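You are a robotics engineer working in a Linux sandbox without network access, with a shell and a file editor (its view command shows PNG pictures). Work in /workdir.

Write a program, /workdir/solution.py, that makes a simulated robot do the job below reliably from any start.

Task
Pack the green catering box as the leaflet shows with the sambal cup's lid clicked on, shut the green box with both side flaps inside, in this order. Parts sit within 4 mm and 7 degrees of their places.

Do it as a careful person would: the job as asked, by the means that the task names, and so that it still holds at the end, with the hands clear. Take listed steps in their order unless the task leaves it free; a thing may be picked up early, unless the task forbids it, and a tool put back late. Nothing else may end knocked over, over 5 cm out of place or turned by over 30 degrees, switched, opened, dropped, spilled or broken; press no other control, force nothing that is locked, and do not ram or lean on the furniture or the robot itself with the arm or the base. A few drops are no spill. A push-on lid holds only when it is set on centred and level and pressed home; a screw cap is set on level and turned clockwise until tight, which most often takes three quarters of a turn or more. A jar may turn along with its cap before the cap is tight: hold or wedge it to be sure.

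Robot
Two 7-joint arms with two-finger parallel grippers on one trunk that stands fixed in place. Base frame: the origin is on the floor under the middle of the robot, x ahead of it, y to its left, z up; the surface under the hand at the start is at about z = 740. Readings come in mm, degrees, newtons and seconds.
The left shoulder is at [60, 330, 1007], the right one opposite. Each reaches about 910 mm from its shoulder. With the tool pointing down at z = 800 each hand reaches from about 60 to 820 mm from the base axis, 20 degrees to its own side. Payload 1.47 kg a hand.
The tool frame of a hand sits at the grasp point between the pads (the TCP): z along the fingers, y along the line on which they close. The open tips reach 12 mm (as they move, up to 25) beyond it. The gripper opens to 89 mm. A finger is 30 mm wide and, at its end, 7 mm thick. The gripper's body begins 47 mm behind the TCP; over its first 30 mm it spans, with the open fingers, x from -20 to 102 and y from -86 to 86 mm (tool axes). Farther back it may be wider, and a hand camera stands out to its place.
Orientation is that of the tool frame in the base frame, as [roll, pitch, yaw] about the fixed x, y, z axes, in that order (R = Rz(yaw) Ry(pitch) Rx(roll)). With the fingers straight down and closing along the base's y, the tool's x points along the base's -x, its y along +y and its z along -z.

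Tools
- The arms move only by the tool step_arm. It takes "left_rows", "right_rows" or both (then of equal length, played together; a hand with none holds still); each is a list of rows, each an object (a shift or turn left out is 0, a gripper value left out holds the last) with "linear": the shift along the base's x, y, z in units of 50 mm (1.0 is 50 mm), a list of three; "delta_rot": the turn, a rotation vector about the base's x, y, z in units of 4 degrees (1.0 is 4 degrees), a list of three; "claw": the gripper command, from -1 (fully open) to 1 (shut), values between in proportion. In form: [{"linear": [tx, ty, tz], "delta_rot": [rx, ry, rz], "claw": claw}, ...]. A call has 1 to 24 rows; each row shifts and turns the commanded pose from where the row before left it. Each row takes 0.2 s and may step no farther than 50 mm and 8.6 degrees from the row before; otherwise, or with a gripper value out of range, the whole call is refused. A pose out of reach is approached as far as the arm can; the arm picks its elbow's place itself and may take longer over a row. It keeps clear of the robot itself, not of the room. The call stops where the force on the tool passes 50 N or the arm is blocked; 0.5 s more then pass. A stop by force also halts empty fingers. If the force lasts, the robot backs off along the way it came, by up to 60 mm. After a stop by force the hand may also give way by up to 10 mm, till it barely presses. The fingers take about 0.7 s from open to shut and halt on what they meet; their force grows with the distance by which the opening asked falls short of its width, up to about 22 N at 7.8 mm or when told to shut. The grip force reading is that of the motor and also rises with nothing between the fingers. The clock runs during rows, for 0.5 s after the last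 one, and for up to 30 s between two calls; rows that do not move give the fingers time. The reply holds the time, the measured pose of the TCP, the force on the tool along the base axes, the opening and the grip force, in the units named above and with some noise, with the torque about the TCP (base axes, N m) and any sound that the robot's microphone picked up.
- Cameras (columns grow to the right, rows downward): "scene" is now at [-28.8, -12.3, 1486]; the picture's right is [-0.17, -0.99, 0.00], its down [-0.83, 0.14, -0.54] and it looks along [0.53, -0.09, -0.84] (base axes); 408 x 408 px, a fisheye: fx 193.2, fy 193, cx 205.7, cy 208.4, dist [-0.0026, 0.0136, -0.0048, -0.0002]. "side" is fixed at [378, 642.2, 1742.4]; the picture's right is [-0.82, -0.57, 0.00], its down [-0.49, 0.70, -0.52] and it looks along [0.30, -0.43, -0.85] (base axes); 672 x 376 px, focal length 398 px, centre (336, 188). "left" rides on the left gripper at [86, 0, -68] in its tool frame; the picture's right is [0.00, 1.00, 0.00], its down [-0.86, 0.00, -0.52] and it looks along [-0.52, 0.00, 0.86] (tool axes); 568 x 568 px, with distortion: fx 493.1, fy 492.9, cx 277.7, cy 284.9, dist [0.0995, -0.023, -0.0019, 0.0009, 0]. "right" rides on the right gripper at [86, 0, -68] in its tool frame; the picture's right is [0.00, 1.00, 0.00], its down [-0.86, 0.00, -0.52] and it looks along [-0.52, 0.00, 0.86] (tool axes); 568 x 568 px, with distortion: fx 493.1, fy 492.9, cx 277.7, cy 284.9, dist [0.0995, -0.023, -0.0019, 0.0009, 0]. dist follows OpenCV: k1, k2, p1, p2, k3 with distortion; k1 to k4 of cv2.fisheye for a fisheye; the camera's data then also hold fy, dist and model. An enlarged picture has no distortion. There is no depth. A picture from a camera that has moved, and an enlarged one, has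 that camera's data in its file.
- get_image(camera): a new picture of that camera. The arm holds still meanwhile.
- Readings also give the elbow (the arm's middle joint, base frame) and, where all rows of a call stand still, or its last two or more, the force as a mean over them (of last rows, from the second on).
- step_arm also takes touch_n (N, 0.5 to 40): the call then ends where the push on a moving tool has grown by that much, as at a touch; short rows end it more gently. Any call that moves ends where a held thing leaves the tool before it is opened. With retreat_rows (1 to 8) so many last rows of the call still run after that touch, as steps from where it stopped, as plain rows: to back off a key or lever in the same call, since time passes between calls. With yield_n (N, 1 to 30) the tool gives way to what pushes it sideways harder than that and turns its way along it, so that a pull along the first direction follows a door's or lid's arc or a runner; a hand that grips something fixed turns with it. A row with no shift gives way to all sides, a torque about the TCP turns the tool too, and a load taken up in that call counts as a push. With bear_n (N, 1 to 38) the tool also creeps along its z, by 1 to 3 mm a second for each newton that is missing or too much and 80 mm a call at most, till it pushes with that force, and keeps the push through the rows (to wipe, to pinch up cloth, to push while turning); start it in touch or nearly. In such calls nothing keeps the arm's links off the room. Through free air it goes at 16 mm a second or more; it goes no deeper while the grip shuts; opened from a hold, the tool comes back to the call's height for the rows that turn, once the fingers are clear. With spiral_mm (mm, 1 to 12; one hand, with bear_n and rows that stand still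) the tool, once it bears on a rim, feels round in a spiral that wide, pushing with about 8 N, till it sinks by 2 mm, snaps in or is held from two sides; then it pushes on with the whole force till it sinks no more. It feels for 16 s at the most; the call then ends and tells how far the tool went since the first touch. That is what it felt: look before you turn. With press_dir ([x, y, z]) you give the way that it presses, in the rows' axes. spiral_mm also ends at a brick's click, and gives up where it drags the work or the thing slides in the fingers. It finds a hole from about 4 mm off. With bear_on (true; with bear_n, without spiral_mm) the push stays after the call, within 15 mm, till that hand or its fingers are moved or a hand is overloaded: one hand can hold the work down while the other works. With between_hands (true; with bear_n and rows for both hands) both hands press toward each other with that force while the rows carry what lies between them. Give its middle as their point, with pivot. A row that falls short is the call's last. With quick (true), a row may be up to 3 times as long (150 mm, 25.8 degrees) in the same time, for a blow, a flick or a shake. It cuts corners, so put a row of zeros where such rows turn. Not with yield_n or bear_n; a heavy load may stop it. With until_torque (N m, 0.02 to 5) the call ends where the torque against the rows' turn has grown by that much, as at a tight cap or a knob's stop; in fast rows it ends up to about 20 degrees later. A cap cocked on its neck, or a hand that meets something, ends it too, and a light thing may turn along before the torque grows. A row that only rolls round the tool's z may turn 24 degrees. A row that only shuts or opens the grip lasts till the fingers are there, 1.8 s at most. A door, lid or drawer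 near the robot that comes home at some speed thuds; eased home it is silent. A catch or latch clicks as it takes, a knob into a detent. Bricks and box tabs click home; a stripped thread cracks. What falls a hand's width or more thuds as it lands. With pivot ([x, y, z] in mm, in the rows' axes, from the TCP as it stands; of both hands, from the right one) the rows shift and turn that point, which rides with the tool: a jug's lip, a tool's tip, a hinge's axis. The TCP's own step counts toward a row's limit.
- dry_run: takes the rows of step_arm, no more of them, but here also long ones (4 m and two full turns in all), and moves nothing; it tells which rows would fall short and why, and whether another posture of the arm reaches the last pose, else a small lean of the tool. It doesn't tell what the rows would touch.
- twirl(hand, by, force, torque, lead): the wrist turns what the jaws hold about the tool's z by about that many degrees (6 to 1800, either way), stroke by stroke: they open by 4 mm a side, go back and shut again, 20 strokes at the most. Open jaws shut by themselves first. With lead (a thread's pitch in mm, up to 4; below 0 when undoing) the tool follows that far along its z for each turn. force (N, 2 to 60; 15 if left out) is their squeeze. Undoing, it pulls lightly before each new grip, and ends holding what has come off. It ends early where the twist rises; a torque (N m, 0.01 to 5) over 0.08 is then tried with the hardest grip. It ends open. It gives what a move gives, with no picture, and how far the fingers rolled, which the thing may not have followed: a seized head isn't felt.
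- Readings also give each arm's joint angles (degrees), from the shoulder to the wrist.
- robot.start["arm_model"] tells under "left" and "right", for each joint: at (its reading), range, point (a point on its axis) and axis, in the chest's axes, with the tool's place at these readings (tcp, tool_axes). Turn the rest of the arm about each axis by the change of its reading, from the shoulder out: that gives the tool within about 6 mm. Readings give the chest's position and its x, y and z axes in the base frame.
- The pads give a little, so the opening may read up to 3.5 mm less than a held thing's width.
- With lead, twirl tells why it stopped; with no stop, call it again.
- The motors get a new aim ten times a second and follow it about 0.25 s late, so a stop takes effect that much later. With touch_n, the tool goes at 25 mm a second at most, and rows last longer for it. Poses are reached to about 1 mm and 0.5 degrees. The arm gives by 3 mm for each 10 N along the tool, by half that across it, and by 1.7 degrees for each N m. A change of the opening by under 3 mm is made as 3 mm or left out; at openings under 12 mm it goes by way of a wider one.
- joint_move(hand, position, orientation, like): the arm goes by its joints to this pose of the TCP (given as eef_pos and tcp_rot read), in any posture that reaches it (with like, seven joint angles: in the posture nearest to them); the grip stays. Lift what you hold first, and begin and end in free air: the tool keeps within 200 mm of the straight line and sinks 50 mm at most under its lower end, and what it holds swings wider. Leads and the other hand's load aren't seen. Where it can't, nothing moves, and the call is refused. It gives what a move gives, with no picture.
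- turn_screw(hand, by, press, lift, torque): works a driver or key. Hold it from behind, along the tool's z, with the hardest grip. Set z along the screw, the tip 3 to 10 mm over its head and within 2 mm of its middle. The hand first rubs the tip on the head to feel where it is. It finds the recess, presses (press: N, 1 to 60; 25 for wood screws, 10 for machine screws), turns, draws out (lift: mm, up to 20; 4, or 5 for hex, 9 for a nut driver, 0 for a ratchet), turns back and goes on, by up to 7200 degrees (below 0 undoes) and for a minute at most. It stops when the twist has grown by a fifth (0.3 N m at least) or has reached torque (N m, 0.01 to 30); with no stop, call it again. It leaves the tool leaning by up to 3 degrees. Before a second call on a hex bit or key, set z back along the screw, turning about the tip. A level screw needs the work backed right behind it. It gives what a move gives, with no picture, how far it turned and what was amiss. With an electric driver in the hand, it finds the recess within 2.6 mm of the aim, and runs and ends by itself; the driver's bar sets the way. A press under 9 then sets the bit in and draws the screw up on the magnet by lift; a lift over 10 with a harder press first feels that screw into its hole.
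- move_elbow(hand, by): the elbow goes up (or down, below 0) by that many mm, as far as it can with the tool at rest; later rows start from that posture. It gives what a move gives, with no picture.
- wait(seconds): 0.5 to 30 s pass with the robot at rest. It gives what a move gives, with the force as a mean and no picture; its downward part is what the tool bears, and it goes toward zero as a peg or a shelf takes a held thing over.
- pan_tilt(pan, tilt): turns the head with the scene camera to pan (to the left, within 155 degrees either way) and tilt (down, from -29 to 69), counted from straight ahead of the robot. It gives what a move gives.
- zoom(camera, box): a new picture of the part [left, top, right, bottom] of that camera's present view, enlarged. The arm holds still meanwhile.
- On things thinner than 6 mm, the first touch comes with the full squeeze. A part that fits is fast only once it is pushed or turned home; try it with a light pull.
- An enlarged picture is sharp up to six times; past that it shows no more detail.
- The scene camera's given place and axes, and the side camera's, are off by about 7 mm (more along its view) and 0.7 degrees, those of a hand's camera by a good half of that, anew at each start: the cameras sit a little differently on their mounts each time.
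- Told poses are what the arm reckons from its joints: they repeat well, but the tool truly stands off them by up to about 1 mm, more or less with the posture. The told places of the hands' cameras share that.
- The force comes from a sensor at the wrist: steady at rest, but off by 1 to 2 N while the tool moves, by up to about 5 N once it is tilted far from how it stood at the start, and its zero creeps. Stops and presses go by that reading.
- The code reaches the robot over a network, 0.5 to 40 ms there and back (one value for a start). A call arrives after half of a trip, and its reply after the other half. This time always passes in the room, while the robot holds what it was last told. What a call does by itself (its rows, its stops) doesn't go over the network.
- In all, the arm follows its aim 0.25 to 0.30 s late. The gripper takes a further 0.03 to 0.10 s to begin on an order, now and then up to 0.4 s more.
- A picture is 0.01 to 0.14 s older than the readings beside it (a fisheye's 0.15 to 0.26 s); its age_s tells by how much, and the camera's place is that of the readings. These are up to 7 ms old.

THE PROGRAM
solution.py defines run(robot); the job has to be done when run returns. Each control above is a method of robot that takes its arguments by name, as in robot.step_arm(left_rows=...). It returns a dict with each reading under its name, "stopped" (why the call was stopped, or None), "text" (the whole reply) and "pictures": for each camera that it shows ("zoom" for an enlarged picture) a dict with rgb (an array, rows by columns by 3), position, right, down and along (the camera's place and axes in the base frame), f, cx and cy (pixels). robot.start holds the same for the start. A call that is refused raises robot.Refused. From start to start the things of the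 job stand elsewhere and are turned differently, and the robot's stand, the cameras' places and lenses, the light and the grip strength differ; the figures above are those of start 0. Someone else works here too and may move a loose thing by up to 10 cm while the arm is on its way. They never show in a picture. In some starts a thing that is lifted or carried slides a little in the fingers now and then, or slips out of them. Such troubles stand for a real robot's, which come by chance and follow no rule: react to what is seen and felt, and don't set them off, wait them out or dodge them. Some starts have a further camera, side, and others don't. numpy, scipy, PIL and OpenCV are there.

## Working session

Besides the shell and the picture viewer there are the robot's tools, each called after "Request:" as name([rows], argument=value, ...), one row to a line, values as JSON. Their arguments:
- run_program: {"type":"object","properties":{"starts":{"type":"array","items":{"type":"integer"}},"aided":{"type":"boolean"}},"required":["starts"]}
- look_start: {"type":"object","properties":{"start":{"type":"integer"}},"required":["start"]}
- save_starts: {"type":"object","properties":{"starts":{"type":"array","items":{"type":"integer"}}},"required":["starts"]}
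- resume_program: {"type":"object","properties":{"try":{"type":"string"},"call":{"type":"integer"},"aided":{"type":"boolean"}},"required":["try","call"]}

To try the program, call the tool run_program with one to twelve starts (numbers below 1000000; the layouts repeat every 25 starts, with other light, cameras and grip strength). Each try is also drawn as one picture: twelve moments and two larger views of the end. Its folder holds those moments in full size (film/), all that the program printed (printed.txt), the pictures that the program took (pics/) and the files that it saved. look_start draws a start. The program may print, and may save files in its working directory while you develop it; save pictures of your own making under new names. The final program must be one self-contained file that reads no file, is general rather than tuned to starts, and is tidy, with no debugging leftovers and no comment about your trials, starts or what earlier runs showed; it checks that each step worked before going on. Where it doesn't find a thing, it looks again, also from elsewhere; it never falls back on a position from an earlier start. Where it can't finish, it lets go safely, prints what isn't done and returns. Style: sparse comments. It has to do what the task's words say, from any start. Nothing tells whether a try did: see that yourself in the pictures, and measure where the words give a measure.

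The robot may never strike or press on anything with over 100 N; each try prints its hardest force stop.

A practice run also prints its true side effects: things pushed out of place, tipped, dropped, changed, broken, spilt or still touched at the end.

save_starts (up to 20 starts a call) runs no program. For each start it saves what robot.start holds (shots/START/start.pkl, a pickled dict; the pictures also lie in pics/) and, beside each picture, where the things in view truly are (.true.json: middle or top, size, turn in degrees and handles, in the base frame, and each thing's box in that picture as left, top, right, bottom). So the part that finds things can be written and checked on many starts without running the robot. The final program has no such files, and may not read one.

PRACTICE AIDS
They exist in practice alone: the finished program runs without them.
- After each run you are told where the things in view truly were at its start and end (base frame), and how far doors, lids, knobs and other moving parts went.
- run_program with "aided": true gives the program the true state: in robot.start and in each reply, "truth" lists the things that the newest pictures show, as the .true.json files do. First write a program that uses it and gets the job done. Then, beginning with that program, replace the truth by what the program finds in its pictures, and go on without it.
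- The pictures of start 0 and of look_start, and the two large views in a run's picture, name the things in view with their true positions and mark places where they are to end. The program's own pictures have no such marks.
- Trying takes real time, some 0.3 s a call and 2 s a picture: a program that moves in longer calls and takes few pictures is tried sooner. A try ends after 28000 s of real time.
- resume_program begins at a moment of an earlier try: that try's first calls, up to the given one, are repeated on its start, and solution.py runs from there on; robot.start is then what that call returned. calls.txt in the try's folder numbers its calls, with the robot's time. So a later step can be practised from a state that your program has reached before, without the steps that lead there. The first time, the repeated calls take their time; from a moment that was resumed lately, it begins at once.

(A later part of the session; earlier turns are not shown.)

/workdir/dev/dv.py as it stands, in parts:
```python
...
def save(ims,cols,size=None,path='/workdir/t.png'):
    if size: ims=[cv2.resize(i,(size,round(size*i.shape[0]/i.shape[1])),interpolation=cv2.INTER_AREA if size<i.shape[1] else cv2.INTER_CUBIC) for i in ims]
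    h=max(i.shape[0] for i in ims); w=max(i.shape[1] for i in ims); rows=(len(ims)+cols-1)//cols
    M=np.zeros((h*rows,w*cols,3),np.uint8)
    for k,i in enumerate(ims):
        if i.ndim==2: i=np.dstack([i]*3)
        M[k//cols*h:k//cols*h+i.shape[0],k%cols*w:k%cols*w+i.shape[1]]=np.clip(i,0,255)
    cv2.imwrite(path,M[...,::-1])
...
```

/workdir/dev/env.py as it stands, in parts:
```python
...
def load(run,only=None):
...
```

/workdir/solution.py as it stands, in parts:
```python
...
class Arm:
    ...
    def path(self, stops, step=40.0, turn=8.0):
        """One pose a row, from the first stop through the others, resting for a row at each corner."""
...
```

Request:
run_program(starts=[155,156,157,158,159,160,161,162,163,164,165,167])

```text
start 155: the program ran to its end; ended at 1124 s after 685 calls; force stops 0; side effects: none; picture: runs/070_start155/film.png
truly, at the start (base frame, mm): green catering box middle [720.0, 20.0, 769.0], turned 70.0 degrees; divided liner middle [444.0, 131.0, 753.0], turned -143.0 degrees; paper rice parcel middle [728.0, 373.0, 764.0], turned -89.0 degrees; baby cucumber middle [706.0, -190.0, 756.0], turned -10.0 degrees; fried drumstick middle [731.0, 263.0, 760.0], turned -81.0 degrees; sambal cup middle [645.0, -468.0, 755.0], turned -64.0 degrees; fried tofu middle [706.0, -255.0, 758.0], turned -95.0 degrees; fried tempeh middle [706.0, -318.0, 760.0], turned -86.0 degrees; sambal cup lid middle [470.0, -226.0, 745.0], turned -62.0 degrees; lid side flap middle [682.0, 164.0, 856.0], turned to -0.0 degrees (shut 101.0, open 0.0); box lid middle [639.0, 49.0, 865.0], turned to -8.1 degrees (shut 97.0, open 0.0); lid side flap middle [599.0, -67.0, 856.0], turned to -0.0 degrees (shut 101.0, open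 0.0); shallow steel dish middle [730.0, 308.0, 746.0], turned -89.0 degrees
truly, at the end (base frame, mm): green catering box middle [499.0, -34.0, 769.0], turned -90.0 degrees; divided liner middle [499.0, -34.0, 754.0], turned -90.0 degrees; paper rice parcel middle [517.0, 22.0, 763.0], turned 90.0 degrees; baby cucumber middle [458.0, 21.0, 756.0], turned 91.0 degrees; fried drumstick middle [534.0, -65.0, 760.0], turned -88.0 degrees; sambal cup middle [472.0, -34.0, 758.0], turned 83.0 degrees; fried tofu middle [474.0, -77.0, 758.0], turned -89.0 degrees; fried tempeh middle [473.0, -108.0, 759.0], turned -92.0 degrees; sambal cup lid middle [472.0, -34.0, 772.0], turned -91.0 degrees; lid side flap middle [508.0, -133.0, 775.0], turned to 96.9 degrees (shut 101.0, open 0.0)
truly, parts that move: lid side flap turns from 101 (shut) to 0 (open) degrees: -0 at the start, -0 to -0 on the way, -0 at the end; box lid turns from 97 (shut) to 0 (open) degrees: -8.1 at the start, -10.6 to 98 on the way, 98 at the end; lid side flap turns from 101 (shut) to 0 (open) degrees: -0 at the start, -0 to -0 on the way, -0 at the end; lid side flap turns from 101 (shut) to 0 (open) degrees: -0 at the start, -0 to 96.9 on the way, 96.9 at the end; lid side flap turns from 101 (shut) to 0 (open) degrees: -0 at the start, -0 to -0 on the way, -0 at the end; lid side flap turns from 101 (shut) to 0 (open) degrees: -0 at the start, -0 to -0 on the way, -0 at the end; lid side flap turns from 101 (shut) to 0 (open) degrees: -0 at the start, -0 to -0 on the way, -0 at the end; lid side flap turns from 101 (shut) to 0 (open) degrees: -0 at the start, -0 to -0 on the way, -0 at the end
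Trying again: the liner slipped out of the fingers
Trying again: the liner slipped out of the fingers
Trying again: the liner slipped out of the fingers
Trying again: the cup is not where it was
Trying again: the cucumber slipped out of the fingers
The box is packed and shut.

start 156: the program ran to its end; ended at 1045 s after 664 calls; force stops 0; side effects: none; picture: runs/070_start156/film.png
truly, at the start (base frame, mm): green catering box middle [519.0, -57.0, 769.0], turned 148.0 degrees; divided liner middle [445.0, 223.0, 753.0], turned 88.0 degrees; paper rice parcel middle [723.0, 285.0, 764.0], turned -113.0 degrees; baby cucumber middle [673.0, -334.0, 756.0], turned -16.0 degrees; fried drumstick middle [681.0, 184.0, 760.0], turned -105.0 degrees; sambal cup middle [523.0, -250.0, 755.0], turned -126.0 degrees; fried tofu middle [666.0, -398.0, 758.0], turned -101.0 degrees; fried tempeh middle [660.0, -461.0, 760.0], turned -92.0 degrees; sambal cup lid middle [710.0, -141.0, 745.0], turned 2.0 degrees; lid side flap middle [370.0, -63.0, 856.0], turned to -0.0 degrees (shut 101.0, open 0.0); box lid middle [473.0, -130.0, 865.0], turned to -8.1 degrees (shut 97.0, open 0.0); lid side flap middle [578.0, -194.0, 856.0], turned to -0.0 degrees (shut 101.0, open 0.0); shallow steel dish middle [698.0, 225.0, 746.0], turned -113.0 degrees
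truly, at the end (base frame, mm): green catering box middle [463.0, 0.0, 769.0], turned -90.0 degrees; divided liner middle [463.0, -2.0, 754.0], turned -91.0 degrees; paper rice parcel middle [480.0, 55.0, 763.0], turned 90.0 degrees; baby cucumber middle [421.0, 55.0, 756.0], turned 89.0 degrees; fried drumstick middle [496.0, -32.0, 760.0], turned -89.0 degrees; fried tofu middle [438.0, -43.0, 758.0], turned -89.0 degrees; fried tempeh middle [437.0, -75.0, 759.0], turned -92.0 degrees; sambal cup lid middle [437.0, -2.0, 772.0], turned 39.0 degrees; lid side flap middle [472.0, -99.0, 775.0], turned to 96.9 degrees (shut 101.0, open 0.0); lid side flap middle [471.0, 99.0, 775.0], turned to 96.9 degrees (shut 101.0, open 0.0)
truly, parts that move: lid side flap turns from 101 (shut) to 0 (open) degrees: -0 at the start, -0 to -0 on the way, -0 at the end; box lid turns from 97 (shut) to 0 (open) degrees: -8.1 at the start, -12.1 to 98 on the way, 98 at the end; lid side flap turns from 101 (shut) to 0 (open) degrees: -0 at the start, -0 to -0 on the way, -0 at the end; lid side flap turns from 101 (shut) to 0 (open) degrees: -0 at the start, -0 to -0 on the way, -0 at the end; lid side flap turns from 101 (shut) to 0 (open) degrees: -0 at the start, -0 to -0 on the way, -0 at the end; lid side flap turns from 101 (shut) to 0 (open) degrees: -0 at the start, -0 to -0 on the way, -0 at the end; lid side flap turns from 101 (shut) to 0 (open) degrees: -0 at the start, -0 to -0 on the way, -0 at the end; lid side flap turns from 101 (shut) to 0 (open) degrees: -0 at the start, -0 to -0 on the way, -0 at the end
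Trying again: the cap is not where it was
The box is packed and shut.

start 157: the program ran to its end; ended at 904 s after 566 calls; force stops 0; side effects: none; picture: runs/070_start157/film.png
truly, at the start (base frame, mm): green catering box middle [572.0, 22.0, 769.0], turned -91.0 degrees; divided liner middle [423.0, 340.0, 753.0], turned -163.0 degrees; paper rice parcel middle [718.0, 375.0, 764.0], turned -89.0 degrees; baby cucumber middle [787.0, -109.0, 756.0], turned -25.0 degrees; fried drumstick middle [719.0, 265.0, 760.0], turned -81.0 degrees; sambal cup middle [488.0, -226.0, 755.0], turned -159.0 degrees; fried tofu middle [771.0, -172.0, 758.0], turned -110.0 degrees; fried tempeh middle [754.0, -233.0, 760.0], turned -101.0 degrees; sambal cup lid middle [581.0, -344.0, 745.0], turned 122.0 degrees; lid side flap middle [658.0, 143.0, 856.0], turned to -0.0 degrees (shut 101.0, open 0.0); lid side flap middle [654.0, -103.0, 856.0], turned to -0.0 degrees (shut 101.0, open 0.0); box lid middle [658.0, 20.0, 865.0], turned to -8.1 degrees (shut 97.0, open 0.0); shallow steel dish middle [719.0, 310.0, 746.0], turned -89.0 degrees
truly, at the end (base frame, mm): green catering box middle [431.0, -1.0, 769.0], turned -90.0 degrees; divided liner middle [430.0, -1.0, 754.0], turned -90.0 degrees; paper rice parcel middle [448.0, 55.0, 763.0], turned 91.0 degrees; baby cucumber middle [390.0, 53.0, 756.0], turned 88.0 degrees; fried drumstick middle [465.0, -32.0, 760.0], turned -89.0 degrees; sambal cup middle [406.0, -1.0, 758.0], turned -79.0 degrees; fried tofu middle [405.0, -43.0, 758.0], turned 90.0 degrees; fried tempeh middle [404.0, -75.0, 759.0], turned -90.0 degrees; sambal cup lid middle [406.0, -1.0, 772.0], turned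 121.0 degrees; lid side flap middle [440.0, -99.0, 775.0], turned to 96.9 degrees (shut 101.0, open 0.0); lid side flap middle [439.0, 98.0, 775.0], turned to 96.9 degrees (shut 101.0, open 0.0)
truly, parts that move: lid side flap turns from 101 (shut) to 0 (open) degrees: -0 at the start, -0 to -0 on the way, -0 at the end; lid side flap turns from 101 (shut) to 0 (open) degrees: -0 at the start, -0 to -0 on the way, -0 at the end; box lid turns from 97 (shut) to 0 (open) degrees: -8.1 at the start, -11.7 to 98 on the way, 98 at the end; lid side flap turns from 101 (shut) to 0 (open) degrees: -0 at the start, -0 to -0 on the way, -0 at the end; lid side flap turns from 101 (shut) to 0 (open) degrees: -0 at the start, -0 to -0 on the way, -0 at the end; lid side flap turns from 101 (shut) to 0 (open) degrees: -0 at the start, -0 to -0 on the way, -0 at the end; lid side flap turns from 101 (shut) to 0 (open) degrees: -0 at the start, -0 to -0 on the way, -0 at the end; lid side flap turns from 101 (shut) to 0 (open) degrees: -0 at the start, -0 to -0 on the way, -0 at the end
Trying again: the liner slipped out of the fingers
The box is packed and shut.

start 158: the program ran to its end; ended at 827 s after 517 calls; force stops 0; side effects: none; picture: runs/070_start158/film.png
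truly, at the start (base frame, mm): green catering box middle [566.0, -8.0, 769.0], turned 174.0 degrees; divided liner middle [543.0, 246.0, 753.0], turned 154.0 degrees; paper rice parcel middle [749.0, 313.0, 764.0], turned -92.0 degrees; baby cucumber middle [772.0, -201.0, 756.0], turned -5.0 degrees; fried drumstick middle [745.0, 203.0, 760.0], turned -84.0 degrees; sambal cup middle [546.0, -393.0, 755.0], turned -9.0 degrees; fried tofu middle [777.0, -266.0, 758.0], turned -90.0 degrees; fried tempeh middle [782.0, -329.0, 760.0], turned -81.0 degrees; sambal cup lid middle [843.0, -90.0, 745.0], turned 128.0 degrees; lid side flap middle [435.0, -79.0, 856.0], turned to -0.0 degrees (shut 101.0, open 0.0); box lid middle [557.0, -94.0, 865.0], turned to -8.1 degrees (shut 97.0, open 0.0); lid side flap middle [680.0, -104.0, 856.0], turned to -0.0 degrees (shut 101.0, open 0.0)
truly, at the end (base frame, mm): green catering box middle [435.0, -35.0, 769.0], turned -90.0 degrees; divided liner middle [437.0, -37.0, 754.0], turned -90.0 degrees; paper rice parcel middle [454.0, 21.0, 763.0], turned -90.0 degrees; baby cucumber middle [394.0, 20.0, 756.0], turned 91.0 degrees; fried drumstick middle [468.0, -66.0, 760.0], turned -89.0 degrees; sambal cup middle [410.0, -37.0, 758.0], turned 112.0 degrees; fried tofu middle [412.0, -78.0, 758.0], turned 92.0 degrees; fried tempeh middle [411.0, -108.0, 759.0], turned 91.0 degrees; sambal cup lid middle [410.0, -37.0, 772.0], turned -175.0 degrees; lid side flap middle [444.0, -134.0, 775.0], turned to 96.9 degrees (shut 101.0, open 0.0)
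truly, parts that move: lid side flap turns from 101 (shut) to 0 (open) degrees: -0 at the start, -0 to -0 on the way, -0 at the end; box lid turns from 97 (shut) to 0 (open) degrees: -8.1 at the start, -9.9 to 98 on the way, 98 at the end; lid side flap turns from 101 (shut) to 0 (open) degrees: -0 at the start, -0 to -0 on the way, -0 at the end; lid side flap turns from 101 (shut) to 0 (open) degrees: -0 at the start, -0 to 96.9 on the way, 96.9 at the end; lid side flap turns from 101 (shut) to 0 (open) degrees: -0 at the start, -0 to -0 on the way, -0 at the end; lid side flap turns from 101 (shut) to 0 (open) degrees: -0 at the start, -0 to -0 on the way, -0 at the end; lid side flap turns from 101 (shut) to 0 (open) degrees: -0 at the start, -0 to -0 on the way, -0 at the end; lid side flap turns from 101 (shut) to 0 (open) degrees: -0 at the start, -0 to -0 on the way, -0 at the end
The box is packed and shut.

start 159: the program ran to its end; ended at 857 s after 535 calls; force stops 0; side effects: none; picture: runs/070_start159/film.png
truly, at the start (base frame, mm): green catering box middle [513.0, -25.0, 769.0], turned 26.0 degrees; divided liner middle [457.0, 224.0, 753.0], turned -152.0 degrees; paper rice parcel middle [727.0, 370.0, 764.0], turned -88.0 degrees; baby cucumber middle [654.0, -207.0, 756.0], turned -13.0 degrees; fried drumstick middle [731.0, 260.0, 760.0], turned -80.0 degrees; sambal cup middle [769.0, -41.0, 755.0], turned 76.0 degrees; fried tofu middle [651.0, -272.0, 758.0], turned -98.0 degrees; fried tempeh middle [648.0, -335.0, 760.0], turned -89.0 degrees; sambal cup lid middle [471.0, -265.0, 745.0], turned 83.0 degrees; box lid middle [475.0, 53.0, 865.0], turned to -8.1 degrees (shut 97.0, open 0.0); lid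 side flap middle [587.0, 104.0, 856.0], turned to -0.0 degrees (shut 101.0, open 0.0); lid side flap middle [366.0, -2.0, 856.0], turned to -0.0 degrees (shut 101.0, open 0.0); shallow steel dish middle [651.0, -272.0, 746.0], turned -93.0 degrees; shallow steel dish middle [729.0, 305.0, 746.0], turned -88.0 degrees
truly, at the end (base frame, mm): green catering box middle [434.0, -34.0, 769.0], turned -89.0 degrees; divided liner middle [433.0, -34.0, 754.0], turned -90.0 degrees; paper rice parcel middle [450.0, 22.0, 763.0], turned 91.0 degrees; baby cucumber middle [393.0, 20.0, 756.0], turned 90.0 degrees; fried drumstick middle [468.0, -64.0, 760.0], turned -91.0 degrees; sambal cup middle [408.0, -34.0, 758.0], turned 3.0 degrees; fried tofu middle [409.0, -77.0, 758.0], turned -89.0 degrees; fried tempeh middle [408.0, -107.0, 759.0], turned -90.0 degrees; lid side flap middle [444.0, -132.0, 775.0], turned to 96.9 degrees (shut 101.0, open 0.0)
truly, parts that move: box lid turns from 97 (shut) to 0 (open) degrees: -8.1 at the start, -10.2 to 98 on the way, 98 at the end; lid side flap turns from 101 (shut) to 0 (open) degrees: -0 at the start, -0 to -0 on the way, -0 at the end; lid side flap turns from 101 (shut) to 0 (open) degrees: -0 at the start, -0 to -0 on the way, -0 at the end; lid side flap turns from 101 (shut) to 0 (open) degrees: -0 at the start, -0 to 96.9 on the way, 96.9 at the end; lid side flap turns from 101 (shut) to 0 (open) degrees: -0 at the start, -0 to -0 on the way, -0 at the end; lid side flap turns from 101 (shut) to 0 (open) degrees: -0 at the start, -0 to -0 on the way, -0 at the end; lid side flap turns from 101 (shut) to 0 (open) degrees: -0 at the start, -0 to -0 on the way, -0 at the end; lid side flap turns from 101 (shut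) to 0 (open) degrees: -0 at the start, -0 to -0 on the way, -0 at the end
The box is packed and shut.

start 160: the program ran to its end; ended at 1388 s after 855 calls; force stops 0; side effects: none; picture: runs/070_start160/film.png
truly, at the start (base frame, mm): green catering box middle [661.0, -78.0, 769.0], turned 95.0 degrees; divided liner middle [422.0, -104.0, 753.0], turned 33.0 degrees; paper rice parcel middle [618.0, 313.0, 764.0], turned -62.0 degrees; baby cucumber middle [694.0, -317.0, 756.0], turned 9.0 degrees; fried drumstick middle [669.0, 216.0, 760.0], turned -54.0 degrees; sambal cup middle [500.0, -404.0, 755.0], turned -94.0 degrees; fried tofu middle [715.0, -379.0, 758.0], turned -76.0 degrees; fried tempeh middle [735.0, -438.0, 760.0], turned -67.0 degrees; sambal cup lid middle [522.0, -243.0, 745.0], turned -11.0 degrees; lid side flap middle [588.0, -207.0, 856.0], turned to -0.0 degrees (shut 101.0, open 0.0); box lid middle [575.0, -85.0, 865.0], turned to -8.1 degrees (shut 97.0, open 0.0); lid side flap middle [567.0, 37.0, 856.0], turned to -0.0 degrees (shut 101.0, open 0.0)
truly, at the end (base frame, mm): green catering box middle [436.0, 0.0, 769.0], turned -89.0 degrees; divided liner middle [435.0, -1.0, 754.0], turned -89.0 degrees; paper rice parcel middle [452.0, 56.0, 763.0], turned 91.0 degrees; baby cucumber middle [392.0, 55.0, 756.0], turned 92.0 degrees; fried drumstick middle [471.0, -29.0, 760.0], turned -88.0 degrees; sambal cup middle [411.0, -1.0, 758.0], turned -122.0 degrees; fried tofu middle [412.0, -43.0, 758.0], turned -87.0 degrees; fried tempeh middle [411.0, -74.0, 759.0], turned 89.0 degrees; sambal cup lid middle [411.0, -1.0, 772.0], turned -7.0 degrees; lid side flap middle [442.0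, 100.0, 775.0], turned to 96.9 degrees (shut 101.0, open 0.0); lid side flap middle [447.0, -98.0, 775.0], turned to 96.9 degrees (shut 101.0, open 0.0)
truly, parts that move: lid side flap turns from 101 (shut) to 0 (open) degrees: -0 at the start, -0 to -0 on the way, -0 at the end; box lid turns from 97 (shut) to 0 (open) degrees: -8.1 at the start, -11.4 to 98 on the way, 98 at the end; lid side flap turns from 101 (shut) to 0 (open) degrees: -0 at the start, -0 to -0 on the way, -0 at the end; lid side flap turns from 101 (shut) to 0 (open) degrees: -0 at the start, -0 to -0 on the way, -0 at the end; lid side flap turns from 101 (shut) to 0 (open) degrees: 0 at the start, 0 to 0 on the way, 0 at the end; lid side flap turns from 101 (shut) to 0 (open) degrees: -0 at the start, -0 to -0 on the way, -0 at the end; lid side flap turns from 101 (shut) to 0 (open) degrees: 0 at the start, 0 to 0 on the way, 0 at the end; lid side flap turns from 101 (shut) to 0 (open) degrees: -0 at the start, -0 to -0 on the way, -0 at the end
Trying again: the cup slipped out of the fingers
Trying again: the cup slipped out of the fingers
The box is packed and shut.

start 161: the program ran to its end; ended at 876 s after 541 calls; force stops 0; side effects: none; picture: runs/070_start161/film.png
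truly, at the start (base frame, mm): green catering box middle [560.0, 6.0, 769.0], turned -16.0 degrees; divided liner middle [484.0, 232.0, 753.0], turned -105.0 degrees; paper rice parcel middle [735.0, 320.0, 764.0], turned -81.0 degrees; baby cucumber middle [769.0, -221.0, 756.0], turned -5.0 degrees; fried drumstick middle [752.0, 212.0, 760.0], turned -73.0 degrees; sambal cup middle [452.0, -209.0, 755.0], turned 15.0 degrees; fried tofu middle [775.0, -285.0, 758.0], turned -90.0 degrees; fried tempeh middle [780.0, -348.0, 760.0], turned -81.0 degrees; sambal cup lid middle [774.0, -18.0, 745.0], turned -177.0 degrees; lid side flap middle [465.0, 122.0, 856.0], turned to -0.0 degrees (shut 101.0, open 0.0); box lid middle [584.0, 89.0, 865.0], turned to -8.1 degrees (shut 97.0, open 0.0); lid side flap middle [701.0, 53.0, 856.0], turned to -0.0 degrees (shut 101.0, open 0.0)
truly, at the end (base frame, mm): green catering box middle [466.0, 1.0, 769.0], turned -104.0 degrees; divided liner middle [465.0, 1.0, 754.0], turned -105.0 degrees; paper rice parcel middle [497.0, 51.0, 763.0], turned 75.0 degrees; baby cucumber middle [440.0, 65.0, 756.0], turned -104.0 degrees; fried drumstick middle [491.0, -37.0, 760.0], turned -104.0 degrees; sambal cup middle [441.0, 8.0, 758.0], turned 93.0 degrees; fried tofu middle [430.0, -33.0, 758.0], turned 77.0 degrees; fried tempeh middle [422.0, -63.0, 759.0], turned -102.0 degrees; sambal cup lid middle [441.0, 8.0, 772.0], turned 49.0 degrees; lid side flap middle [450.0, -97.0, 775.0], turned to 96.9 degrees (shut 101.0, open 0.0)
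truly, parts that move: lid side flap turns from 101 (shut) to 0 (open) degrees: -0 at the start, -0 to -0 on the way, -0 at the end; box lid turns from 97 (shut) to 0 (open) degrees: -8.1 at the start, -10.8 to 98 on the way, 98 at the end; lid side flap turns from 101 (shut) to 0 (open) degrees: -0 at the start, -0 to -0 on the way, -0 at the end; lid side flap turns from 101 (shut) to 0 (open) degrees: -0 at the start, -0 to 96.9 on the way, 96.9 at the end; lid side flap turns from 101 (shut) to 0 (open) degrees: -0 at the start, -0 to -0 on the way, -0 at the end; lid side flap turns from 101 (shut) to 0 (open) degrees: -0 at the start, -0 to -0 on the way, -0 at the end; lid side flap turns from 101 (shut) to 0 (open) degrees: -0 at the start, -0 to -0 on the way, -0 at the end; lid side flap turns from 101 (shut) to 0 (open) degrees: -0 at the start, -0 to -0 on the way, -0 at the end
The box is packed and shut.

start 162: the program ran to its end; ended at 1003 s after 628 calls; force stops 0; side effects: none; picture: runs/070_start162/film.png
truly, at the start (base frame, mm): green catering box middle [618.0, -30.0, 769.0], turned 84.0 degrees; divided liner middle [477.0, 332.0, 753.0], turned 107.0 degrees; paper rice parcel middle [733.0, 331.0, 764.0], turned -87.0 degrees; baby cucumber middle [770.0, -251.0, 756.0], turned 6.0 degrees; fried drumstick middle [739.0, 221.0, 760.0], turned -79.0 degrees; sambal cup middle [461.0, -219.0, 755.0], turned 50.0 degrees; fried tofu middle [788.0, -313.0, 758.0], turned -79.0 degrees; fried tempeh middle [806.0, -374.0, 760.0], turned -70.0 degrees; sambal cup lid middle [595.0, -367.0, 745.0], turned -163.0 degrees; lid side flap middle [521.0, -143.0, 856.0], turned to -0.0 degrees (shut 101.0, open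 0.0); lid side flap middle [548.0, 101.0, 856.0], turned to -0.0 degrees (shut 101.0, open 0.0); box lid middle [532.0, -21.0, 865.0], turned to -8.1 degrees (shut 97.0, open 0.0)
truly, at the end (base frame, mm): green catering box middle [466.0, -3.0, 769.0], turned -90.0 degrees; divided liner middle [466.0, -4.0, 754.0], turned -91.0 degrees; paper rice parcel middle [485.0, 52.0, 763.0], turned 90.0 degrees; baby cucumber middle [424.0, 52.0, 756.0], turned -89.0 degrees; fried drumstick middle [500.0, -34.0, 760.0], turned -89.0 degrees; sambal cup middle [441.0, -3.0, 758.0], turned -107.0 degrees; fried tofu middle [441.0, -46.0, 758.0], turned -89.0 degrees; fried tempeh middle [440.0, -76.0, 759.0], turned -91.0 degrees; sambal cup lid middle [441.0, -3.0, 772.0], turned -71.0 degrees; lid side flap middle [474.0, -102.0, 775.0], turned to 96.9 degrees (shut 101.0, open 0.0)
truly, parts that move: lid side flap turns from 101 (shut) to 0 (open) degrees: -0 at the start, -0 to -0 on the way, -0 at the end; lid side flap turns from 101 (shut) to 0 (open) degrees: -0 at the start, -0 to -0 on the way, -0 at the end; box lid turns from 97 (shut) to 0 (open) degrees: -8.1 at the start, -10.9 to 98 on the way, 98 at the end; lid side flap turns from 101 (shut) to 0 (open) degrees: -0 at the start, -0 to -0 on the way, -0 at the end; lid side flap turns from 101 (shut) to 0 (open) degrees: -0 at the start, -0 to -0 on the way, -0 at the end; lid side flap turns from 101 (shut) to 0 (open) degrees: -0 at the start, -0 to -0 on the way, -0 at the end; lid side flap turns from 101 (shut) to 0 (open) degrees: -0 at the start, -0 to -0 on the way, -0 at the end; lid side flap turns from 101 (shut) to 0 (open) degrees: -0 at the start, -0 to -0 on the way, -0 at the end
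Trying again: the cup is not where it was
Trying again: the cucumber slipped out of the fingers
The box is packed and shut.

start 163: the program ran to its end; ended at 877 s after 561 calls; force stops 0; side effects: meal tofu broken; picture: runs/070_start163/film.png
truly, at the start (base frame, mm): green catering box middle [449.0, 11.0, 769.0], turned -10.0 degrees; divided liner middle [460.0, 241.0, 753.0], turned -102.0 degrees; paper rice parcel middle [690.0, 282.0, 764.0], turned -103.0 degrees; baby cucumber middle [608.0, -199.0, 756.0], turned 18.0 degrees; fried drumstick middle [666.0, 175.0, 760.0], turned -95.0 degrees; sambal cup middle [463.0, -155.0, 755.0], turned -16.0 degrees; fried tofu middle [638.0, -257.0, 758.0], turned -67.0 degrees; fried tempeh middle [667.0, -313.0, 760.0], turned -58.0 degrees; sambal cup lid middle [833.0, -93.0, 745.0], turned 7.0 degrees; box lid middle [463.0, 96.0, 865.0], turned to -8.1 degrees (shut 97.0, open 0.0); lid side flap middle [342.0, 115.0, 856.0], turned to -0.0 degrees (shut 101.0, open 0.0); lid side flap middle [584.0, 74.0, 856.0], turned to -0.0 degrees (shut 101.0, open 0.0); shallow steel dish middle [676.0, 219.0, 746.0], turned -103.0 degrees; shallow steel dish middle [638.0, -257.0, 746.0], turned -62.0 degrees
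truly, at the end (base frame, mm): green catering box middle [432.0, 34.0, 769.0], turned -89.0 degrees; divided liner middle [432.0, 34.0, 754.0], turned -89.0 degrees; paper rice parcel middle [449.0, 90.0, 763.0], turned 92.0 degrees; baby cucumber middle [392.0, 89.0, 756.0], turned 91.0 degrees; fried drumstick middle [468.0, 4.0, 760.0], turned -90.0 degrees; sambal cup middle [407.0, 33.0, 758.0], turned 69.0 degrees; fried tofu middle [409.0, -9.0, 758.0], turned -89.0 degrees; fried tempeh middle [407.0, -39.0, 759.0], turned -88.0 degrees; sambal cup lid middle [407.0, 33.0, 772.0], turned -76.0 degrees; lid side flap middle [439.0, 133.0, 775.0], turned to 96.9 degrees (shut 101.0, open 0.0)
truly, parts that move: box lid turns from 97 (shut) to 0 (open) degrees: -8.1 at the start, -10.9 to 98 on the way, 98 at the end; lid side flap turns from 101 (shut) to 0 (open) degrees: -0 at the start, -0 to -0 on the way, -0 at the end; lid side flap turns from 101 (shut) to 0 (open) degrees: -0 at the start, -0 to -0 on the way, -0 at the end; lid side flap turns from 101 (shut) to 0 (open) degrees: -0 at the start, -0 to -0 on the way, -0 at the end; lid side flap turns from 101 (shut) to 0 (open) degrees: -0 at the start, -0 to -0 on the way, -0 at the end; lid side flap turns from 101 (shut) to 0 (open) degrees: -0 at the start, -0 to -0 on the way, -0 at the end; lid side flap turns from 101 (shut) to 0 (open) degrees: -0 at the start, -0 to -0 on the way, -0 at the end; lid side flap turns from 101 (shut) to 0 (open) degrees: -0 at the start, -0 to -0 on the way, -0 at the end
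Trying again: the liner is not where it was
The box is packed and shut.

start 164: the program ran to its end; ended at 1024 s after 630 calls; force stops 0; side effects: none; picture: runs/070_start164/film.png
truly, at the start (base frame, mm): green catering box middle [585.0, -90.0, 769.0], turned 122.0 degrees; divided liner middle [439.0, 261.0, 753.0], turned -87.0 degrees; paper rice parcel middle [707.0, 258.0, 764.0], turned -92.0 degrees; baby cucumber middle [870.0, -221.0, 756.0], turned -42.0 degrees; fried drumstick middle [703.0, 148.0, 760.0], turned -84.0 degrees; sambal cup middle [606.0, -360.0, 755.0], turned 69.0 degrees; fried tofu middle [835.0, -276.0, 758.0], turned -127.0 degrees; fried tempeh middle [802.0, -330.0, 760.0], turned -118.0 degrees; sambal cup lid middle [431.0, -312.0, 745.0], turned 150.0 degrees; lid side flap middle [449.0, -30.0, 856.0], turned to -0.0 degrees (shut 101.0, open 0.0); box lid middle [512.0, -136.0, 865.0], turned to -8.1 degrees (shut 97.0, open 0.0); lid side flap middle [578.0, -239.0, 856.0], turned to -0.0 degrees (shut 101.0, open 0.0); shallow steel dish middle [705.0, 193.0, 746.0], turned -92.0 degrees
truly, at the end (base frame, mm): green catering box middle [431.0, -36.0, 769.0], turned -90.0 degrees; divided liner middle [430.0, -36.0, 754.0], turned -90.0 degrees; paper rice parcel middle [449.0, 20.0, 763.0], turned 91.0 degrees; baby cucumber middle [390.0, 21.0, 756.0], turned 89.0 degrees; fried drumstick middle [466.0, -66.0, 760.0], turned -91.0 degrees; sambal cup middle [406.0, -37.0, 758.0], turned -141.0 degrees; fried tofu middle [405.0, -77.0, 758.0], turned -90.0 degrees; fried tempeh middle [404.0, -109.0, 759.0], turned -89.0 degrees; lid side flap middle [440.0, -135.0, 775.0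], turned to 96.9 degrees (shut 101.0, open 0.0)
truly, parts that move: lid side flap turns from 101 (shut) to 0 (open) degrees: -0 at the start, -0 to -0 on the way, -0 at the end; box lid turns from 97 (shut) to 0 (open) degrees: -8.1 at the start, -12.2 to 98 on the way, 98 at the end; lid side flap turns from 101 (shut) to 0 (open) degrees: -0 at the start, -0 to -0 on the way, -0 at the end; lid side flap turns from 101 (shut) to 0 (open) degrees: -0 at the start, -0 to -0 on the way, -0 at the end; lid side flap turns from 101 (shut) to 0 (open) degrees: -0 at the start, -0 to -0 on the way, -0 at the end; lid side flap turns from 101 (shut) to 0 (open) degrees: -0 at the start, -0 to -0 on the way, -0 at the end; lid side flap turns from 101 (shut) to 0 (open) degrees: -0 at the start, -0 to -0 on the way, -0 at the end; lid side flap turns from 101 (shut) to 0 (open) degrees: -0 at the start, -0 to -0 on the way, -0 at the end
Trying again: the fingers cannot get to the rice
Trying again: the cucumber slipped out of the fingers
The box is packed and shut.

start 165: the program ran to its end; ended at 848 s after 537 calls; force stops 0; side effects: none; picture: runs/070_start165/film.png
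truly, at the start (base frame, mm): green catering box middle [494.0, -37.0, 769.0], turned -119.0 degrees; divided liner middle [518.0, 256.0, 753.0], turned 32.0 degrees; paper rice parcel middle [730.0, 399.0, 764.0], turned -87.0 degrees; baby cucumber middle [820.0, -64.0, 756.0], turned 10.0 degrees; fried drumstick middle [736.0, 289.0, 760.0], turned -79.0 degrees; sambal cup middle [368.0, -259.0, 755.0], turned 60.0 degrees; fried tofu middle [843.0, -125.0, 758.0], turned -75.0 degrees; fried tempeh middle [865.0, -184.0, 760.0], turned -66.0 degrees; sambal cup lid middle [503.0, -385.0, 745.0], turned 175.0 degrees; lid side flap middle [509.0, -186.0, 856.0], turned to -0.0 degrees (shut 101.0, open 0.0); box lid middle [570.0, -79.0, 865.0], turned to -8.1 degrees (shut 97.0, open 0.0); lid side flap middle [627.0, 29.0, 856.0], turned to -0.0 degrees (shut 101.0, open 0.0)
truly, at the end (base frame, mm): green catering box middle [435.0, -35.0, 769.0], turned -90.0 degrees; divided liner middle [437.0, -36.0, 754.0], turned -90.0 degrees; paper rice parcel middle [453.0, 22.0, 763.0], turned 90.0 degrees; baby cucumber middle [394.0, 21.0, 756.0], turned 90.0 degrees; fried drumstick middle [470.0, -65.0, 760.0], turned -89.0 degrees; sambal cup middle [411.0, -37.0, 758.0], turned 178.0 degrees; fried tofu middle [411.0, -77.0, 758.0], turned 92.0 degrees; fried tempeh middle [412.0, -107.0, 759.0], turned 91.0 degrees; sambal cup lid middle [411.0, -37.0, 772.0], turned -99.0 degrees; lid side flap middle [444.0, -134.0, 775.0], turned to 96.9 degrees (shut 101.0, open 0.0)
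truly, parts that move: lid side flap turns from 101 (shut) to 0 (open) degrees: -0 at the start, -0 to -0 on the way, -0 at the end; box lid turns from 97 (shut) to 0 (open) degrees: -8.1 at the start, -10.7 to 98 on the way, 98 at the end; lid side flap turns from 101 (shut) to 0 (open) degrees: -0 at the start, -0 to -0 on the way, -0 at the end; lid side flap turns from 101 (shut) to 0 (open) degrees: -0 at the start, -0 to 96.9 on the way, 96.9 at the end; lid side flap turns from 101 (shut) to 0 (open) degrees: -0 at the start, -0 to -0 on the way, -0 at the end; lid side flap turns from 101 (shut) to 0 (open) degrees: -0 at the start, -0 to -0 on the way, -0 at the end; lid side flap turns from 101 (shut) to 0 (open) degrees: -0 at the start, -0 to -0 on the way, -0 at the end; lid side flap turns from 101 (shut) to 0 (open) degrees: -0 at the start, -0 to -0 on the way, -0 at the end
The box is packed and shut.

start 167: the program ran to its end; ended at 911 s after 545 calls; force stops 0; side effects: none; picture: runs/070_start167/film.png
truly, at the start (base frame, mm): green catering box middle [392.0, -38.0, 769.0], turned 171.0 degrees; divided liner middle [424.0, 204.0, 753.0], turned -125.0 degrees; paper rice parcel middle [705.0, 269.0, 764.0], turned -103.0 degrees; baby cucumber middle [707.0, -245.0, 756.0], turned 28.0 degrees; fried drumstick middle [681.0, 162.0, 760.0], turned -95.0 degrees; sambal cup middle [654.0, -86.0, 755.0], turned -58.0 degrees; fried tofu middle [747.0, -296.0, 758.0], turned -57.0 degrees; fried tempeh middle [785.0, -345.0, 760.0], turned -48.0 degrees; sambal cup lid middle [506.0, -320.0, 745.0], turned -144.0 degrees; lid side flap middle [500.0, -141.0, 856.0], turned to -0.0 degrees (shut 101.0, open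 0.0); box lid middle [378.0, -123.0, 865.0], turned to -8.1 degrees (shut 97.0, open 0.0); lid side flap middle [257.0, -101.0, 856.0], turned to -0.0 degrees (shut 101.0, open 0.0); shallow steel dish middle [747.0, -296.0, 746.0], turned -52.0 degrees; shallow steel dish middle [690.0, 206.0, 746.0], turned -103.0 degrees
truly, at the end (base frame, mm): green catering box middle [434.0, -70.0, 769.0], turned -105.0 degrees; divided liner middle [433.0, -70.0, 754.0], turned -105.0 degrees; paper rice parcel middle [464.0, -21.0, 763.0], turned 75.0 degrees; baby cucumber middle [410.0, -5.0, 756.0], turned 75.0 degrees; fried drumstick middle [458.0, -108.0, 760.0], turned -104.0 degrees; sambal cup middle [409.0, -64.0, 758.0], turned 46.0 degrees; fried tofu middle [398.0, -105.0, 758.0], turned 76.0 degrees; fried tempeh middle [390.0, -133.0, 759.0], turned 77.0 degrees; lid side flap middle [416.0, -168.0, 775.0], turned to 96.9 degrees (shut 101.0, open 0.0); box lid middle [433.0, -70.0, 795.0], turned to 98.0 degrees (shut 97.0, open 0.0)
truly, parts that move: lid side flap turns from 101 (shut) to 0 (open) degrees: -0 at the start, -0 to -0 on the way, -0 at the end; box lid turns from 97 (shut) to 0 (open) degrees: -8.1 at the start, -10.5 to 98 on the way, 98 at the end; lid side flap turns from 101 (shut) to 0 (open) degrees: -0 at the start, -0 to -0 on the way, -0 at the end; lid side flap turns from 101 (shut) to 0 (open) degrees: -0 at the start, -0 to 96.9 on the way, 96.9 at the end; lid side flap turns from 101 (shut) to 0 (open) degrees: -0 at the start, -0 to -0 on the way, -0 at the end; lid side flap turns from 101 (shut) to 0 (open) degrees: -0 at the start, -0 to -0 on the way, -0 at the end; lid side flap turns from 101 (shut) to 0 (open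) degrees: -0 at the start, -0 to -0 on the way, -0 at the end; lid side flap turns from 101 (shut) to 0 (open) degrees: -0 at the start, -0 to -0 on the way, -0 at the end
Trying again: the drumstick is not where it was
The box is packed and shut.
```

```bash
cd /workdir; export OMP_NUM_THREADS=1; cp solution.py solution_070.py; python3 - <<'E'
import glob,json,os,numpy as np
d='runs/070_start163'
for f in sorted(glob.glob(d+'/pics/*.json'),key=lambda f:int(os.path.basename(f).split('_')[0])):
    n=int(os.path.basename(f).split('_')[0])
    if 280<n<400:
        j=json.load(open(f)); p=np.array(j['position']); a=np.array(j['along']); t=p+a*(755-p[2])/a[2]; print(os.path.basename(f),p.round(),t[:2].round())
t0=0; out=[]
for l in open(d+'/calls.txt'):
    c=l.split()
    if 290<int(c[0])<385: out.append(f"{c[0]}{c[3][0]}{float(c[1])-t0:.1f}")
    t0=float(c[1])
print(*out)
E
```

```text
299_right.json [ 423.  -60. 1031.] [411.  40.]
301_right.json [ 413.   36. 1047.] [413.  36.]
305_right.json [ 639. -259. 1058.] [ 639. -258.]
308_right.json [ 718. -224.  918.] [ 626. -262.]
310_right.json [ 717. -223.  895.] [ 639. -255.]
312_right.json [ 717. -223.  850.] [ 664. -245.]
333_right.json [494.  -4. 919.] [395.  -6.]
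335_right.json [494.  -6. 880.] [418.  -7.]
348_right.json [ 423.  -60. 1031.] [412.  42.]
350_right.json [ 413.   36. 1047.] [412.  37.]
384_right.json [ 424.  -59. 1031.] [411.  41.]
386_right.json [ 413.   37. 1047.] [413.  36.]
392_right.json [ 666. -313. 1059.] [ 667. -313.]
395_right.json [ 741. -268.  923.] [ 654. -320.]
397_right.json [ 740. -265.  899.] [ 666. -312.]
291w1.0 292s0.7 293w1.0 294s1.8 295s4.6 296j1.0 297g0.0 298s2.1 299g0.0 300s1.7 301s1.1 302s1.1 303s1.7 304s1.0 305s1.9 306s2.9 307j1.1 308s1.9 309j1.2 310s1.1 311g0.0 312j3.6 313g0.0 314s1.8 315j2.3 316j3.4 317s2.6 318s1.1 319s1.1 320s1.1 321s1.2 322s1.1 323s1.1 324s1.1 325s2.0 326s1.9 327s1.5 328j3.4 329j3.4 330s2.7 331s1.1 332s1.1 333s1.2 334s1.1 335s1.1 336s1.1 337s1.2 338s1.1 339s1.1 340s1.2 341s1.9 342s1.9 343j2.4 344s1.3 345g0.0 346j3.6 347g0.0 348s3.5 349j1.2 350s1.3 351j1.0 352g0.0 353s1.2 354j1.5 355g0.0 356s1.2 357g0.0 358s2.7 359s1.2 360s1.1 361s1.1 362g0.0 363s1.0 364w1.0 365s1.7 366s4.9 367j1.0 368g0.0 369s2.1 370g0.0 371s1.6 372s1.2 373s1.7 374s0.9 375s1.9 376s2.7 377j1.1 378s1.7 379j1.2 380s1.3 381s1.1 382g0.0 383j4.6 384j0.8
```

```bash
cd /workdir; export OMP_NUM_THREADS=1; cat > dev/tofu_calls.py <<'E'
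import sys,re
for d in sys.argv[1:]:
    t0=0; out=[]
    for l in open(d+'/calls.txt'):
        c=l.split(); out.append((c[3][0],float(c[1])-t0,int(c[0]))); t0=float(c[1])
    s=''.join(o[0] for o in out)
    print(d[5:],*[f"[{out[m.start()][2]}] "+' '.join(f"{k}{t:.1f}" for k,t,n in out[m.start()+1:m.end()] if k!='w') for m in re.finditer(r'gsw(s+w)+',s)],sep=' | ')
E
python3 dev/tofu_calls.py runs/069_start* runs/070_start*; python3 - <<'E'
from PIL import Image
M=Image.new('RGB',(1704,1136))
for i,n in enumerate((308,310,312,333,335,350)):
    M.paste(Image.open(f'/workdir/runs/070_start163/pics/{n}_right.png'),(568*(i%3),568*(i//3)))
M.save('/tmp/t163.png')
E
```

```text
069_start143 | [313] s1.0 s1.1
069_start144 | [268] s1.0 s0.7
069_start145 | [310] s1.0 s0.9
069_start146 | [324] s1.0 s0.7 | [361] s1.0 s1.2
069_start147 | [345] s1.0 s0.7
069_start148 | [277] s0.9 s1.3
069_start149 | [259] s1.1 s0.7
069_start150 | [272] s1.0 s1.4
069_start151 | [294] s1.0 s0.9
069_start152 | [340] s1.2 s1.4 s1.0 s0.9 s1.2
069_start153 | [283] s0.9 s1.2 s1.0 s0.9 s0.7
069_start154 | [300] s1.0 s1.0
070_start155 | [393] s1.0 s1.5 s1.0
070_start156 | [375] s1.0 s1.4 s0.9 s1.0 s1.3
070_start157 | [321] s0.9 s1.3
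070_start158 | [279] s1.0 s0.7
070_start159 | [262] s1.0 s1.0
070_start160 | [573] s1.2 s1.3 s0.9 s1.0 s1.3
070_start161 | [270] s1.0 s1.0
070_start162 | [315] s1.4 s1.3
070_start163 | [277] s1.1 s1.4 s0.9 s0.9 s1.3 s1.3 s1.0 s0.9 s0.7 s0.7
070_start164 | [262] s1.0 s0.8
070_start165 | [265] s1.0 s1.3
070_start167 | [299] s1.0 s0.9
```

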